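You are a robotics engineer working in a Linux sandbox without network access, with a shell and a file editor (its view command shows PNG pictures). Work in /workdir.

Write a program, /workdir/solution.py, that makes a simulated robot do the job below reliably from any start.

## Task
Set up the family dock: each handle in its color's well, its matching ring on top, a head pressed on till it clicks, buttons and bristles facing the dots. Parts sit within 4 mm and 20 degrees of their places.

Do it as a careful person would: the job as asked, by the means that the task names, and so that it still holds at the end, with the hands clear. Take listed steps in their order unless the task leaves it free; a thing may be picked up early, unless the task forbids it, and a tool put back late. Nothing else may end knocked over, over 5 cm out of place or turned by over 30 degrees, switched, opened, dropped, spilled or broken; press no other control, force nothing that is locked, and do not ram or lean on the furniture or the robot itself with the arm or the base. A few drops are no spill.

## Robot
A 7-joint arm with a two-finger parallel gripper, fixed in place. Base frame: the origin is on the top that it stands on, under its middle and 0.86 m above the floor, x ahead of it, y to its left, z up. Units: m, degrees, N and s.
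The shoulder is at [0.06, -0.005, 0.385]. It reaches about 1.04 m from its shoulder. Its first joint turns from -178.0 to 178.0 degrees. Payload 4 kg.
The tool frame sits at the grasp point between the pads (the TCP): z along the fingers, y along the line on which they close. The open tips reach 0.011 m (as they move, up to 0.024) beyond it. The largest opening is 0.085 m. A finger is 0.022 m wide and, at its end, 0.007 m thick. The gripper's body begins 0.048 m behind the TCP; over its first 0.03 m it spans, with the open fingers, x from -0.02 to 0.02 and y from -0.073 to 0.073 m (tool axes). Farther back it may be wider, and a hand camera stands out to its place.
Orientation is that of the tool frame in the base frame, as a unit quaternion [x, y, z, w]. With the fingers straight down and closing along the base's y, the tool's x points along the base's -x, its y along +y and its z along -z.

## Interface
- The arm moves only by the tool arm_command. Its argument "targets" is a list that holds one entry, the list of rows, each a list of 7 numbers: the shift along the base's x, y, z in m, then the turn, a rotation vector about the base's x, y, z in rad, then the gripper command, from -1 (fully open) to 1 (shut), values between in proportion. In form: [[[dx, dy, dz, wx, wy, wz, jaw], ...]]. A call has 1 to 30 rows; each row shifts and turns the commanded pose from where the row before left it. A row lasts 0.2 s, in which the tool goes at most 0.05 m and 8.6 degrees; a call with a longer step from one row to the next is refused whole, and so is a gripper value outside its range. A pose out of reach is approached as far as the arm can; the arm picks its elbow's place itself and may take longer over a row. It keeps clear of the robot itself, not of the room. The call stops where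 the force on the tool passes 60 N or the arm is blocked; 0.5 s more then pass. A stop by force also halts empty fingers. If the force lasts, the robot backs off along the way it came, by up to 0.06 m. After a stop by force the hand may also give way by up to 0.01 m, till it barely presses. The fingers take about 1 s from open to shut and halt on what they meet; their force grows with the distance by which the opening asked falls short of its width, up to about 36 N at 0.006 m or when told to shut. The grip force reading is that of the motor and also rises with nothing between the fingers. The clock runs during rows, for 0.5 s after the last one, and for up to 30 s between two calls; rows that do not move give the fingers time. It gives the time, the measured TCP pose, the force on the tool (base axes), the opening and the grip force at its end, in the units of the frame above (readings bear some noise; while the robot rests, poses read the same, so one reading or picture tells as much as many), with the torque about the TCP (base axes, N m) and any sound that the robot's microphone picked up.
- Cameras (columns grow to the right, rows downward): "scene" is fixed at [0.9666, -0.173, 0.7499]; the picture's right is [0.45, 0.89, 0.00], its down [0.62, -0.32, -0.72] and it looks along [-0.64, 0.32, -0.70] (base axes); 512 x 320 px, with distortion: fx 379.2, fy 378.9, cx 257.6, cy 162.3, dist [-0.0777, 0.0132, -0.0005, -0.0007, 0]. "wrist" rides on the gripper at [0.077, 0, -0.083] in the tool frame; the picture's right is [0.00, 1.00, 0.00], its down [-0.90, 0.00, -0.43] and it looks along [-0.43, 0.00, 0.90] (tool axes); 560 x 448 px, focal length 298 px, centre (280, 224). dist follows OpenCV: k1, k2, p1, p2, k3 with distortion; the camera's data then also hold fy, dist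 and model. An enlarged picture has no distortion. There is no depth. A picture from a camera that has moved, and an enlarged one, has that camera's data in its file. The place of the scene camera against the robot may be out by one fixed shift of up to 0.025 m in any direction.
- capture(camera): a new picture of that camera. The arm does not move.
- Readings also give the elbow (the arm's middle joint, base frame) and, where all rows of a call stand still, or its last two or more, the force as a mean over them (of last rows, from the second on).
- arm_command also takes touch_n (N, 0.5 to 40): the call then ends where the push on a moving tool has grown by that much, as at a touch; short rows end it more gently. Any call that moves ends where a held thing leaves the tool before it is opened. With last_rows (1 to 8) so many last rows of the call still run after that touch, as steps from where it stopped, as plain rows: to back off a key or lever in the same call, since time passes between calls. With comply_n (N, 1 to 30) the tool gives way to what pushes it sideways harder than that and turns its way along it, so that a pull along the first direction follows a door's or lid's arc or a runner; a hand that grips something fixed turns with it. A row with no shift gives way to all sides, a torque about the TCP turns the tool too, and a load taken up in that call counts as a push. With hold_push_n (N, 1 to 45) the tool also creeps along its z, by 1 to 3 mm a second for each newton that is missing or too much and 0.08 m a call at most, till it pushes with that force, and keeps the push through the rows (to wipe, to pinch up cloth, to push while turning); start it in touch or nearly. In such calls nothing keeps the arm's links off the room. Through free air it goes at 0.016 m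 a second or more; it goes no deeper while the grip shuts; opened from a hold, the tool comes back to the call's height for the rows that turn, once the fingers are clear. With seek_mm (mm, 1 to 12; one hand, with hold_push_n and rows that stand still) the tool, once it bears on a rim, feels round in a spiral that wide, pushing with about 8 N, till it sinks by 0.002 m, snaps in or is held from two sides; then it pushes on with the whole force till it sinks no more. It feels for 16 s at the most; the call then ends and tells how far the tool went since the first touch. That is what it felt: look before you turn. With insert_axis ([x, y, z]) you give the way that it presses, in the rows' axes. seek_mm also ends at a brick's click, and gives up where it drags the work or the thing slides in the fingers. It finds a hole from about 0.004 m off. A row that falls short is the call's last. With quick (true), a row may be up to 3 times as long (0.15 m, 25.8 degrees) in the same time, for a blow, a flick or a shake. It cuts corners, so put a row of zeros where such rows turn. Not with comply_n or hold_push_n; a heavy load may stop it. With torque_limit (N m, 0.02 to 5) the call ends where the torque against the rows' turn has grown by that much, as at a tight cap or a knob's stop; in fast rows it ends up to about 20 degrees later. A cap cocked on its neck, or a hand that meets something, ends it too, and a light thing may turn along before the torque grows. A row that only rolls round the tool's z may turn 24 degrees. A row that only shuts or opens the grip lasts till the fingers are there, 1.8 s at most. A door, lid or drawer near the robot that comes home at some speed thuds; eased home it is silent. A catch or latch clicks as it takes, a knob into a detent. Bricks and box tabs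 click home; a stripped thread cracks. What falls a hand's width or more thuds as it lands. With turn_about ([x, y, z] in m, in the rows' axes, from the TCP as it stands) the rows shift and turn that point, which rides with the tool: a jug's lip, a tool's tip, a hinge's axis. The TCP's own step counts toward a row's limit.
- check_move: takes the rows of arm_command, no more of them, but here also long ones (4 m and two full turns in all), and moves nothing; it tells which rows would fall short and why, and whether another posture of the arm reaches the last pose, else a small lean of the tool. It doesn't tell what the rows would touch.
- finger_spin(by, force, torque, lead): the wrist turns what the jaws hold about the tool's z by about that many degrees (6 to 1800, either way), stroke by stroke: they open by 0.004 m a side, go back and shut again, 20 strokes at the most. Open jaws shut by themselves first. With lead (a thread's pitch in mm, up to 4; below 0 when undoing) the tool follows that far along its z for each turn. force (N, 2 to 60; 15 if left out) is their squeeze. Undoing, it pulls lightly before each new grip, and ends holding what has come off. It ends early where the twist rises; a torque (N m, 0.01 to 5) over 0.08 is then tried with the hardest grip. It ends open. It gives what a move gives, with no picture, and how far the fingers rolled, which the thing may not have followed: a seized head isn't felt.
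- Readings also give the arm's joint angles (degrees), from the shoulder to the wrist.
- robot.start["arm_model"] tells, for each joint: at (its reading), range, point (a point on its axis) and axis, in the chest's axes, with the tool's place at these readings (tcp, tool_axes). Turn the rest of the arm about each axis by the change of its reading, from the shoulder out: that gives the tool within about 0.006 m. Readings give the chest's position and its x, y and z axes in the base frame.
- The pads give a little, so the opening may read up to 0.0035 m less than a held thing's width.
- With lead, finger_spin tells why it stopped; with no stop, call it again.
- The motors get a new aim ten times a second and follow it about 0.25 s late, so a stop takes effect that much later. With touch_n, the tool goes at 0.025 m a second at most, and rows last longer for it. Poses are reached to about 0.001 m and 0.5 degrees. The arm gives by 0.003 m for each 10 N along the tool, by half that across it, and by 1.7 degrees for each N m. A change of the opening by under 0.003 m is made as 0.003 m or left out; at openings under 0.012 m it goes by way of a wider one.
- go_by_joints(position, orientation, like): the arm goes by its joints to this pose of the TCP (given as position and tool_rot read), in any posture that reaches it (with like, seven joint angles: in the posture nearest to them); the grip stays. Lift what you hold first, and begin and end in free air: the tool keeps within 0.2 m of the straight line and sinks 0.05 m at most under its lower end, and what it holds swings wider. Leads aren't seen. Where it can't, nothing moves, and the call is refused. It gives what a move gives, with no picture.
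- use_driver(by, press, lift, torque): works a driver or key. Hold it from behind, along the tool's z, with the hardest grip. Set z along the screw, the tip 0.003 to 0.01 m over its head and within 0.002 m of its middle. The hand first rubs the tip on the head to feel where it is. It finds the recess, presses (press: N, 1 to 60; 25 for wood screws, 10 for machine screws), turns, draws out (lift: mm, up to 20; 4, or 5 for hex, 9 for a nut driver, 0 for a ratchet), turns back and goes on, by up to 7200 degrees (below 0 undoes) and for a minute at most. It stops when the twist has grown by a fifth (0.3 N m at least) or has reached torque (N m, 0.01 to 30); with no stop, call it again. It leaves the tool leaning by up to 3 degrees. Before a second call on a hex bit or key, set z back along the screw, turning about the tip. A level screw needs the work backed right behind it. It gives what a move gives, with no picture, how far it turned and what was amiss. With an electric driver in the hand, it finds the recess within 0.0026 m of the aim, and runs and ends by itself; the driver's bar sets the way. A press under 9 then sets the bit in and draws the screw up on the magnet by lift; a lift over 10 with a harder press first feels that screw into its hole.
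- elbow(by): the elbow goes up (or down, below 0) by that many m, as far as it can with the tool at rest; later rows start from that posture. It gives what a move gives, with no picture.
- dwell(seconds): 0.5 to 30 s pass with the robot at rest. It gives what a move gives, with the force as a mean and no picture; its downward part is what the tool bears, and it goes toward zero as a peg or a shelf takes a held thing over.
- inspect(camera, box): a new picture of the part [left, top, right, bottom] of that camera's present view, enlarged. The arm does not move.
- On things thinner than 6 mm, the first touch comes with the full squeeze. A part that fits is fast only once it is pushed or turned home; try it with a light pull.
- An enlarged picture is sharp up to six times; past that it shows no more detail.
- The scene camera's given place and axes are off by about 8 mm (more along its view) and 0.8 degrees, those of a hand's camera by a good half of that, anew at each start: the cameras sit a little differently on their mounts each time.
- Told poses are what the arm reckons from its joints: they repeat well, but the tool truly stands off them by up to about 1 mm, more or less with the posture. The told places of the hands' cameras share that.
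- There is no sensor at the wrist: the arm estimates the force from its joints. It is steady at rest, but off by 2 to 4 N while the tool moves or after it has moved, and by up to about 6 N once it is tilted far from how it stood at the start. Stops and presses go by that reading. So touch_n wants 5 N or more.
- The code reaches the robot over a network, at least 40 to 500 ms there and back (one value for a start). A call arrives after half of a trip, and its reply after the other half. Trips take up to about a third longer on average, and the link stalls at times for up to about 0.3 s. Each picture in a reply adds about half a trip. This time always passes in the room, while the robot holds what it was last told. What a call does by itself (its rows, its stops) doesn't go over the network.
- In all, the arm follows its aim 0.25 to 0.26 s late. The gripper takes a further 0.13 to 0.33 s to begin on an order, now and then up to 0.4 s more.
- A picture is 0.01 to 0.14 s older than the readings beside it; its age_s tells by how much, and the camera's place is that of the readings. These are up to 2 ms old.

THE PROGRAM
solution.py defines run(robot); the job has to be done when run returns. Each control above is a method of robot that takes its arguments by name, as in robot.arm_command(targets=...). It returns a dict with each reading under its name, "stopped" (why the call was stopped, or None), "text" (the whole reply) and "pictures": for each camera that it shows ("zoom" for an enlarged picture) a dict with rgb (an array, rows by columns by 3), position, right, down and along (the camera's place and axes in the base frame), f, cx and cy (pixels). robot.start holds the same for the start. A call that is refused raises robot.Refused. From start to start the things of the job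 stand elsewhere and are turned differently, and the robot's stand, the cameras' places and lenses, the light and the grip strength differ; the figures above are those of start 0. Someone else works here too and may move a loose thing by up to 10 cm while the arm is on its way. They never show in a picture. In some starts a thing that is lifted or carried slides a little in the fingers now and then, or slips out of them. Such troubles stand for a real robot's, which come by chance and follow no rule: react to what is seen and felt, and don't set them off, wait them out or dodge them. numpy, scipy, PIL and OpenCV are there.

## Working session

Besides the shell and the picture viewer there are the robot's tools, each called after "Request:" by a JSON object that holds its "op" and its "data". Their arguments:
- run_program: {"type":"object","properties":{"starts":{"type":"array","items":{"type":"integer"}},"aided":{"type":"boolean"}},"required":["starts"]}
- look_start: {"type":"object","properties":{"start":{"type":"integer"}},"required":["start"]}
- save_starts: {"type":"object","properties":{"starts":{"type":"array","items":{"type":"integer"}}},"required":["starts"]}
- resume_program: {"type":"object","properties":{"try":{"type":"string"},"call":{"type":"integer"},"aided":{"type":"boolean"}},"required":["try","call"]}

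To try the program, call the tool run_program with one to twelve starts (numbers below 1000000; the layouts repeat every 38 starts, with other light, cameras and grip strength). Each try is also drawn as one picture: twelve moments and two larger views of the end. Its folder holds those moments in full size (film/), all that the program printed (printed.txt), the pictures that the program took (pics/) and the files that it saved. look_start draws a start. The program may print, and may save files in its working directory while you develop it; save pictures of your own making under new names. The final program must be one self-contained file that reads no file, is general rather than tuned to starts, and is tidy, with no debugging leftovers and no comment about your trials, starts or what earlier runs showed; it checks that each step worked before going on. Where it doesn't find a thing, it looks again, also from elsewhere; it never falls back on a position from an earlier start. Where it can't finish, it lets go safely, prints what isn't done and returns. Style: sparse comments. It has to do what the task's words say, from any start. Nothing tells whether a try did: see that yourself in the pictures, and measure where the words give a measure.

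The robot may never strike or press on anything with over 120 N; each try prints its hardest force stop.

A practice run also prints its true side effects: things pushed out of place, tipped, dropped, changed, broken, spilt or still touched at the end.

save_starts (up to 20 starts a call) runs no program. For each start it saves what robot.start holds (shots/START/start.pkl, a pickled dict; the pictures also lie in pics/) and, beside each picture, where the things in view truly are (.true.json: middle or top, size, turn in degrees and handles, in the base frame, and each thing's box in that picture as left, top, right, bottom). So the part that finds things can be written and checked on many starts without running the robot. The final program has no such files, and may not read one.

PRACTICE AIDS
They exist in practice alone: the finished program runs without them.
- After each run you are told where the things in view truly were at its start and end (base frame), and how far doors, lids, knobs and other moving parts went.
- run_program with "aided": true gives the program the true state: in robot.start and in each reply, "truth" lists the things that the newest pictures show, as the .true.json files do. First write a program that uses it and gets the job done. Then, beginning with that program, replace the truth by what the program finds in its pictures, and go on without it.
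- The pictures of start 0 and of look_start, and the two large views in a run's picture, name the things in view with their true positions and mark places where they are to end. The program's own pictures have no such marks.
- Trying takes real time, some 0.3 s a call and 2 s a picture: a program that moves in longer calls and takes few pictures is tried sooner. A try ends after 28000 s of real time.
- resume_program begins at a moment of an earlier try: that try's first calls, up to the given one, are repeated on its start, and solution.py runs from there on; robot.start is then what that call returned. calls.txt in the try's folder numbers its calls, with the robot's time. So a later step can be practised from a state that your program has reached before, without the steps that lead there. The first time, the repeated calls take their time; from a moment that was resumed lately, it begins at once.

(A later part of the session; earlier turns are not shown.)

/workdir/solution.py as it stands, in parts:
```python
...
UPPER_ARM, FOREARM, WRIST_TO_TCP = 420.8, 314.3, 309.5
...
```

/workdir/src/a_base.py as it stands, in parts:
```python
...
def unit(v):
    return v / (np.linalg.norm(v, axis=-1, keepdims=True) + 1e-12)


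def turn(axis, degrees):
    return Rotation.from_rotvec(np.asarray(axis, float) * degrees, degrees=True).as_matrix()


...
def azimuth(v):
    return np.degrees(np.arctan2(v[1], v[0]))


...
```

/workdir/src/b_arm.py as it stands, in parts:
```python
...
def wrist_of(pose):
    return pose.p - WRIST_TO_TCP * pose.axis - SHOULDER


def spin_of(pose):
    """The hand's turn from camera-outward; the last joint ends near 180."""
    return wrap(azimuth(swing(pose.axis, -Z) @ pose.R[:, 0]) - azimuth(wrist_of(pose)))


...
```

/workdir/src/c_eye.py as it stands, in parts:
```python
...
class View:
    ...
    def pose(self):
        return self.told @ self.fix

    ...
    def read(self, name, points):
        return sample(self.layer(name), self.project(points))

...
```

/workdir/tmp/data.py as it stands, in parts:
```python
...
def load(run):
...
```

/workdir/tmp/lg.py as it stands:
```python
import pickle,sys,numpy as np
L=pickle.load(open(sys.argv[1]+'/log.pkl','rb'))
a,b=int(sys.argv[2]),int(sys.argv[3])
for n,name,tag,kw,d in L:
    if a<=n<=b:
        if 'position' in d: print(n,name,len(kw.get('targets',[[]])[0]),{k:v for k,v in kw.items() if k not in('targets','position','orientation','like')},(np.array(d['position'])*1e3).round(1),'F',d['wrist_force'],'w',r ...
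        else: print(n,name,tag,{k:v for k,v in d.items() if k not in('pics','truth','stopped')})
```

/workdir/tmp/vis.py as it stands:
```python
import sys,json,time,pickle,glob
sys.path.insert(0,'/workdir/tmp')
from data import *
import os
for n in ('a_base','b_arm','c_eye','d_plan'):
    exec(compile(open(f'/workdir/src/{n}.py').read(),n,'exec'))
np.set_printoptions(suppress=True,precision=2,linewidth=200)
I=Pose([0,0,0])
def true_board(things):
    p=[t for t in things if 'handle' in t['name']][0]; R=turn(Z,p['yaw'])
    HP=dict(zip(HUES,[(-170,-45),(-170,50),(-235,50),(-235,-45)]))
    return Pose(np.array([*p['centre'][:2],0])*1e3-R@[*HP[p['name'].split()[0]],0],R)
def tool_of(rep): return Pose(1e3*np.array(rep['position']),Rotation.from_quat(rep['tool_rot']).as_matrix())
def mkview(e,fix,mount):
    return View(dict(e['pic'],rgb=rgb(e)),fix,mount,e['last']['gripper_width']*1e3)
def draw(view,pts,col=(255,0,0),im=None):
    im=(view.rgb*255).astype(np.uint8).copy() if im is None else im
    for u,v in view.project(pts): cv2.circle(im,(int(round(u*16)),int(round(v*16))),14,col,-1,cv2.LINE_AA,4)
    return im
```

```bash
cd /workdir && cut -c1-200 runs/013_start9/log.txt | grep -v '^hover\|^placed' | head -90
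```

```text
grasp pink handle miss [ 0.   0.4 -0.5] w 24.0 F [-0.6  0.   2.1] cost 0.5959057000513934
held 37 pink handle hand [-0.1 -0.4 42. ] brd [-83.   40.6 159. ] tilt 0 yaw 0 w 24.0 q [-10.   8.  44. -90.]
   # 41 arm_command stopped in row 7: the force on the tool changed by as much as was asked; the commanded pose now lies on the row's line, as far along as the tool got  [-1.5, 0.9, 2.4]
seat pink handle [ 0.5 -0.2  1.9] [-1.5  0.9  2.4]
grasp blue handle miss [-0.1  0.  -0. ] w 24.0 F [-2.2  0.1  1.4] cost 3.5959057000513934
held 54 blue handle hand [ 0.1 -0.8 41.3] brd [-27.9  40.6 161. ] tilt 0 yaw 0 w 24.0 q [ -8.   6.  49. -84.]
   # 57 arm_command stopped in row 7: the force on the tool changed by as much as was asked; the commanded pose now lies on the row's line, as far along as the tool got  [-0.9, 0.6, 1.2]
seat blue handle [-0.   0.7  3.8] [-0.9  0.6  1.2]
   # 58 arm_command stopped in row 3: the force on the tool changed by as much as was asked; the commanded pose now lies on the row's line, as far along as the tool got  [-0.9, 0.6, 1.2]
seat2 [-0.   0.7  3.8] [-0.9  0.6  1.2]
grasp green handle miss [-0.2 -0.8 -0.1] w 24.0 F [-0.9  1.3  1.5] cost 3.5959057000513934
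held 73 green handle hand [-0.1  0.2 41.3] brd [ 26.6  39.9 161. ] tilt 1 yaw 0 w 24.0 q [-10.   8.  55. -82.]
   # 77 arm_command stopped in row 7: the force on the tool changed by as much as was asked; the commanded pose now lies on the row's line, as far along as the tool got  [-1.6, 0.2, 1.1]
seat green handle [-0.3  1.2 -0.3] [-1.6  0.2  1.1]
grasp purple handle miss [0.6 0.1 0.8] w 24.0 F [-1.5  0.8  0.6] cost 3.5959057000513934
held 92 purple handle hand [-0.7 -0.2 42.1] brd [ 83.1  39.9 161. ] tilt 0 yaw 0 w 24.0 q [ -9.   8.  61. -78.]
   # 96 arm_command stopped in row 7: the force on the tool changed by as much as was asked; the commanded pose now lies on the row's line, as far along as the tool got  [-1.7, 0.7, 0.2]
seat purple handle [ 0.6  1.1 -0.3] [-1.7  0.7  0.2]
grasp pink ring miss [ 0.2  0.2 53.1] w 0.0 F [-1.8  1.3  1.7] cost 39.050000000261136
TROUBLE pink ring width pink ring at [-219.9 -112.5  146. ] w 18.0
after 110 pink ring hand [ 20.5  -0.4 134.5] brd [-220.2 -109.3   10. ] tilt 90 yaw 10 w 18.0 q [-22.  46.  24.  15.]
after 111 pink ring hand [ 20.5  -0.4 134.5] brd [-220.2 -109.3   10. ] tilt 90 yaw 10 w 18.0 q [-22.  46.  24.  15.]
grasp pink ring miss [-0.7  0.  53.8] w 0.0 F [-0.6  0.8  0. ] cost 39.050000000261136
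TROUBLE pink ring width pink ring at [-220.3 -112.9  146.5] w 18.0
after 125 pink ring hand [ 21.7   0.8 134.8] brd [-220.2 -109.3   10. ] tilt 90 yaw 10 w 18.0 q [-22.  46.  25.  16.]
after 126 pink ring hand [ 21.7   0.8 134.8] brd [-220.2 -109.3   10. ] tilt 90 yaw 10 w 18.0 q [-22.  46.  25.  16.]
grasp pink ring miss [-0.4 -0.9 54.2] w 0.0 F [-1.1  0.3  1.9] cost 39.050000000261136
TROUBLE pink ring width pink ring at [-220.3 -112.7  146.7] w 18.0
after 140 pink ring hand [ 20.8  -0.1 135.2] brd [-220.2 -109.3   10. ] tilt 90 yaw 10 w 18.0 q [-21.  45.  24.  17.]
after 141 pink ring hand [ 20.8  -0.1 135.2] brd [-220.2 -109.3   10. ] tilt 90 yaw 10 w 18.0 q [-21.  45.  24.  17.]
grasp pink ring miss [ 0.1 -0.4 53.5] w 0.0 F [-2.1  0.4  0.5] cost 39.050000000261136
TROUBLE pink ring width pink ring at [-220.1 -112.7  145.3] w 18.0
after 154 pink ring hand [ 21.4   0.8 133.6] brd [-220.2 -109.3   10. ] tilt 90 yaw 10 w 18.0 q [-22.  45.  24.  16.]
after 155 pink ring hand [ 21.4   0.8 133.6] brd [-220.2 -109.3   10. ] tilt 90 yaw 10 w 18.0 q [-22.  45.  24.  16.]
grasp blue ring miss [ 0.  -0.1 -0.5] w 20.8 F [-2.   0.5  1.2] cost 19.243782217596042
held 168 blue ring hand [-6.3  0.1 23. ] brd [-28.6  39.9 215. ] tilt 180 yaw -155 w 20.8 q [ 11.  11.  52. -93.]
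   # 171 arm_command stopped in row 8: the force on the tool changed by as much as was asked; the commanded pose now lies on the row's line, as far along as the tool got  [-2.4, 0.3, 0.9]
seat blue ring [-0.1  0.5 -0.2] [-2.4  0.3  0.9]
grasp green ring miss [-0.1 -0.1  0.5] w 22.4 F [-1.7  0.4  1. ] cost 5.110119262424064
held 184 green ring hand [ 3.3 -0.1 22.2] brd [ 28.   39.9 216. ] tilt 0 yaw 6 w 22.4 q [-10.   7.  59. -82.]
handle off [   0.1    1.9 -118. ]
   # 187 arm_command stopped in row 8: the force on the tool changed by as much as was asked; the commanded pose now lies on the row's line, as far along as the tool got  [-2.1, 1.2, 0.8]
seat green ring [0.2 0.  0.3] [-2.1  1.2  0.8]
grasp purple ring miss [ 0.1 -0.3 -0.9] w 22.0 F [-1.6  0.5  2.2] cost 0.01011926242406404
held 202 purple ring hand [-0.  -0.3 21.1] brd [ 84.6  39.9 214. ] tilt 0 yaw 124 w 22.0 q [ -8.   7.  66. -78.]
handle off [   0.5    1.3 -118. ]
   # 207 arm_command stopped in row 8: the force on the tool changed by as much as was asked; the commanded pose now lies on the row's line, as far along as the tool got  [-1.7, 0.4, 0.5]
seat purple ring [ 0.5 -0.2  0. ] [-1.7  0.4  0.5]
grasp white head miss [0.1 0.1 0.2] w 16.400000000000002 F [-2.   0.   0.8] cost 0.5959057000513934
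held 220 white head hand [ 1.   0.5 -7. ] brd [ 83.9  39.1 249. ] tilt 2 yaw 0 w 16.4 q [ -7.   6.  66. -77.]
handle off [   0.5    1.3 -126. ]
entry [-0.3 -0.4 13.9] [-3.   0.8  2.9]
   # 233 arm_command None snap [-1.9, -0.5, 17.0]
press 13.2:6 11.7:9 6.4:5 6.4:9 5.9:11 5.0:15 4.7:18 0.4:17 snap F [-1.9 -0.5 17. ] off [0.1 0.9 0.4]
grasp white head miss [ 0.4 -0.6  1.5] w 16.400000000000002 F [-1.3 -0.2  1.3] cost 0.5959057000513934
held 249 white head hand [ 0.9  0.5 -5.3] brd [ 28.   38.4 250. ] tilt 2 yaw 0 w 16.4 q [ -9.   6.  60. -80.]
handle off [   0.1    1.9 -126. ]
entry [-0.   0.7 14. ] [-0.8  0.4  3.6]
   # 264 arm_command None snap [-1.2, 0.6, 24.8]
press 13.2:6 12.4:10 11.6:12 6.0:8 5.9:13 5.7:17 5.4:19 4.8:24 4.2:29 0.1:25 snap F [-1.2  0.6 24.8] off [-0.1  0.5  0.1]
grasp white head miss [ 0.2 -0.1  1.6] w 15.2 F [-1.5  0.2  1. ] cost 16.285447388264423
held 279 white head hand [ 1.8  0.4 -4.6] brd [-27.2  38.4 250. ] tilt 1 yaw 10 w 15.2 q [ -7.   5.  56. -90.]
entry [ 0.7  0.5 14. ] [-2.2  1.   3. ]
   # 289 arm_command None snap [-0.8, 1.8, 10.8]
press 13.0:5 8.3:3 6.8:6 6.1:9 5.6:13 0.9:10 snap F [-0.8  1.8 10.8] off [ 0.1 -0.2  0.9]
grasp white head miss [-0.3 -0.1  2.7] w 16.400000000000002 F [-1.6  0.2  0.8] cost 13.36602540403967
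held 303 white head hand [ 5.3  0.3 -3.7] brd [-85.9  39.1 251. ] tilt 3 yaw 0 w 16.4 q [-31.  23.  30. -14.]
entry [ 0.5  0.2 14.1] [-2.3  0.9  1.8]
   # 315 arm_command None snap [-1.5, 0.2, 15.6]
press 12.5:5 8.9:3 7.0:4 6.0:10 5.2:14 4.3:18 -0.1:15 snap F [-1.5  0.2 15.6] off [ 0.2 -0.  -0.1]
```

```bash
cd /workdir && python3 tmp/lg.py runs/013_start9 100 110 | cut -c1-330; cat > tmp/t15.py <<'E'
exec(open('/workdir/tmp/vis.py').read())
def posture(pose):
    wrist = wrist_of(pose)
    span, hinge = np.linalg.norm(wrist), unit(np.cross(Z, wrist))
    bend = np.degrees(np.arccos(np.clip((span ** 2 + FOREARM ** 2 - UPPER_ARM ** 2) / (2 * span * FOREARM), -1, 1)))
    forearm = unit(turn(hinge, bend) @ wrist)
    local = np.array([np.cross(hinge, forearm), hinge, forearm]) @ pose.R
    return span, Rotation.from_matrix(local).as_euler('ZYZ', degrees=True)
for run in ['runs/013_start9','runs/013_start12','runs/013_start29','runs/013_start22']:
    L=pickle.load(open(run+'/log.pkl','rb'))
    print(run)
    for n,name,tag,kw,d in [l for l in L if 'position' in l[4]][:150:9]:
        p=tool_of(d); s,e=posture(p)
        print(n,round(s),'az',round(azimuth(wrist_of(p))),'spin',round(spin_of(p)),e.round(),np.round(d['joint angles']).astype(int))
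E
python3 tmp/t15.py
```

```text
100 check_move placed purple handle {'would fall short': "row 27 (row 27: the arm would meet the robot's body; short by 0.018 m and 0.0 degrees; no clear posture reaches the last pose from here)"}
101 arm_command 2 {} [233.1 565.3 216.2] F [-1.8, 1.2, -2.0] w 18.0 q [ 69  48  -8  70   7  63 -78] None {}
102 go_by_joints 0 {} [125.6 242.3 233. ] F [-1.4, 0.8, 0.1] w 18.0 q [ 51  16 -38 132  24  42  38] None {}
103 arm_command 5 {} [125.9 241.8 107. ] F [-1.2, 0.4, 0.9] w 18.0 q [ 76  36  -9 140  58  14   4] None {}
104 inspect hover pink ring {'5.96 times; it has an f, cx and cy of its own': ''}
105 arm_command 3 {} [125.9 242.1  84.9] F [-1.7, 1.3, 1.6] w 18.0 q [ 84  40   2 141  66   6  -3] None {'out of reach, approached as far as the arm can': "row 1 (row 1: the arm would meet the robot's body; short by 0.006 m and 0.0 degrees)"}
106 arm_command 6 {'touch_n': 10} [125.8 242.3  85.3] F [-1.8, 1.2, 1.7] w 18.0 q [ 84  40   2 141  66   6  -3] None {'out of reach, approached as far as the arm can': "row 1 (row 1: the arm would meet the robot's body; short by 0.009 m and 0.0 degrees)"}
107 arm_command 1 {} [125.8 242.4  85.2] F [-1.8, 1.3, 1.7] w 0.0 q [ 84  40   2 141  66   6  -3] None {}
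108 arm_command 1 {} [125.8 242.4  85.2] F [-1.8, 1.2, 1.7] w 18.0 q [ 84  40   2 141  66   6  -3] None {}
109 arm_command 2 {} [125.4 242.  146. ] F [-2.7, 1.2, -0.7] w 18.0 q [ 66  30 -22 139  46  24  15] None {}
110 capture trouble {'taken': ''}
runs/013_start9
0 520 az 98 spin 82 [ 0. 64. 98.] [93 25 -7 91  3 64 79]
22 556 az 74 spin 101 [11. 63. 74.] [ 44  50 -59  81  33  70  72]
39 456 az 83 spin -83 [ -0.  37. -97.] [ 77  38  -8 105   8  38 -91]
51 401 az 92 spin -92 [  0.  31. -88.] [ 87  34  -7 116   8  31 -99]
66 366 az 100 spin -100 [  0.  30. -80.] [  90   29  -12  122   11   30 -111]
78 545 az 76 spin -76 [  -0.   46. -104.] [ 71  49  -9  85   9  46 -83]
91 603 az 73 spin -73 [  -0.   61. -107.] [ 68  49  -9  70   8  61 -78]
105 267 az 83 spin 62 [ -69.    7. -173.] [ 84  40   2 141  66   6  -3]
118 269 az 83 spin 62 [ -63.    8. -178.] [ 83  40   0 140  63   8  -1]
130 310 az 83 spin 62 [-11.  39. 127.] [ 51  16 -38 132  24  43  38]
142 283 az 83 spin 62 [-15.  25. 132.] [ 60  24 -28 137  36  30  25]
153 276 az 83 spin 62 [-22.  18. 139.] [ 67  30 -22 138  45  24  16]
167 511 az 89 spin -89 [-19.  54. -80.] [ 96  35  11  93  11  52 -93]
181 441 az 98 spin -143 [  0.  23. -37.] [  99   49    1  108   -1   23 -142]
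196 586 az 60 spin -150 [  0.  44. -30.] [  65   61   11   75  -13   45 -140]
208 599 az 73 spin -73 [  -0.   57. -106.] [ 69  52  -8  72   7  57 -78]
223 605 az 73 spin -73 [   0.   61. -107.] [ 69  49  -7  70   6  61 -77]
runs/013_start12
0 561 az 102 spin 78 [  0.  73. 102.] [99 26 -5 82  2 73 76]
22 598 az 72 spin 103 [10. 69. 73.] [ 47  54 -57  71  34  75  77]
39 498 az 79 spin -80 [   0.   43. -100.] [ 73  42 -10  96   9  43 -88]
51 440 az 87 spin -87 [  0.  38. -93.] [ 80  35  -9 108   8  38 -95]
65 386 az 94 spin -94 [  0.  24. -86.] [  88   37   -8  118   11   25 -104]
runs/013_start29
0 567 az -18 spin -162 [  0.  74. -18.] [  10   30   46   81  -22   78 -144]
runs/013_start22
0 515 az -7 spin -173 [-0. 70. -7.] [  30   23   53   94  -19   73 -154]
22 544 az 31 spin 99 [12. 61. 75.] [  2  46 -53  84  27  65  74]
36 328 az 39 spin -84 [  0.  22. -96.] [ 37  28  -2 129   3  22 -86]
51 389 az 50 spin -95 [ -0.  25. -85.] [ 49  37  -2 118   2  25 -97]
65 369 az 58 spin -103 [ -0.  34. -77.] [  58   24    0  122    0   34 -103]
78 535 az 32 spin -77 [  -0.   47. -102.] [ 34  45   4  88  -3  47 -74]
90 277 az 47 spin -92 [ -1.  10. -87.] [ 48  31   2 139  -5  10 -87]
104 635 az 25 spin 6 [ -0.  58. 174.] [21 61 -8 61  8 58  1]
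117 458 az 40 spin -85 [ -0.  43. -95.] [ 47  33  10 105  -7  43 -78]
130 511 az 36 spin -81 [  0.  53. -99.] [ 42  34  10  93  -7  54 -75]
148 550 az 36 spin -81 [  0.  69. -99.] [ 43  27  11  84  -5  69 -76]
169 616 az 17 spin -62 [   0.   48. -118.] [ 21  65   9  67 -11  48 -55]
181 588 az 29 spin -75 [   0.   57. -105.] [ 35  48  11  75 -10  58 -68]
190 579 az 29 spin -75 [   1.   54. -106.] [ 35  48  10  77 -10  54 -67]
202 678 az 15 spin -60 [   0.   63. -120.] [ 18  70  10  46 -11  64 -55]
214 539 az 32 spin -78 [   0.   50. -102.] [ 38  43  10  87  -9  50 -70]
223 541 az 32 spin -78 [   0.   50. -102.] [ 38  43  10  87  -9  51 -71]
```

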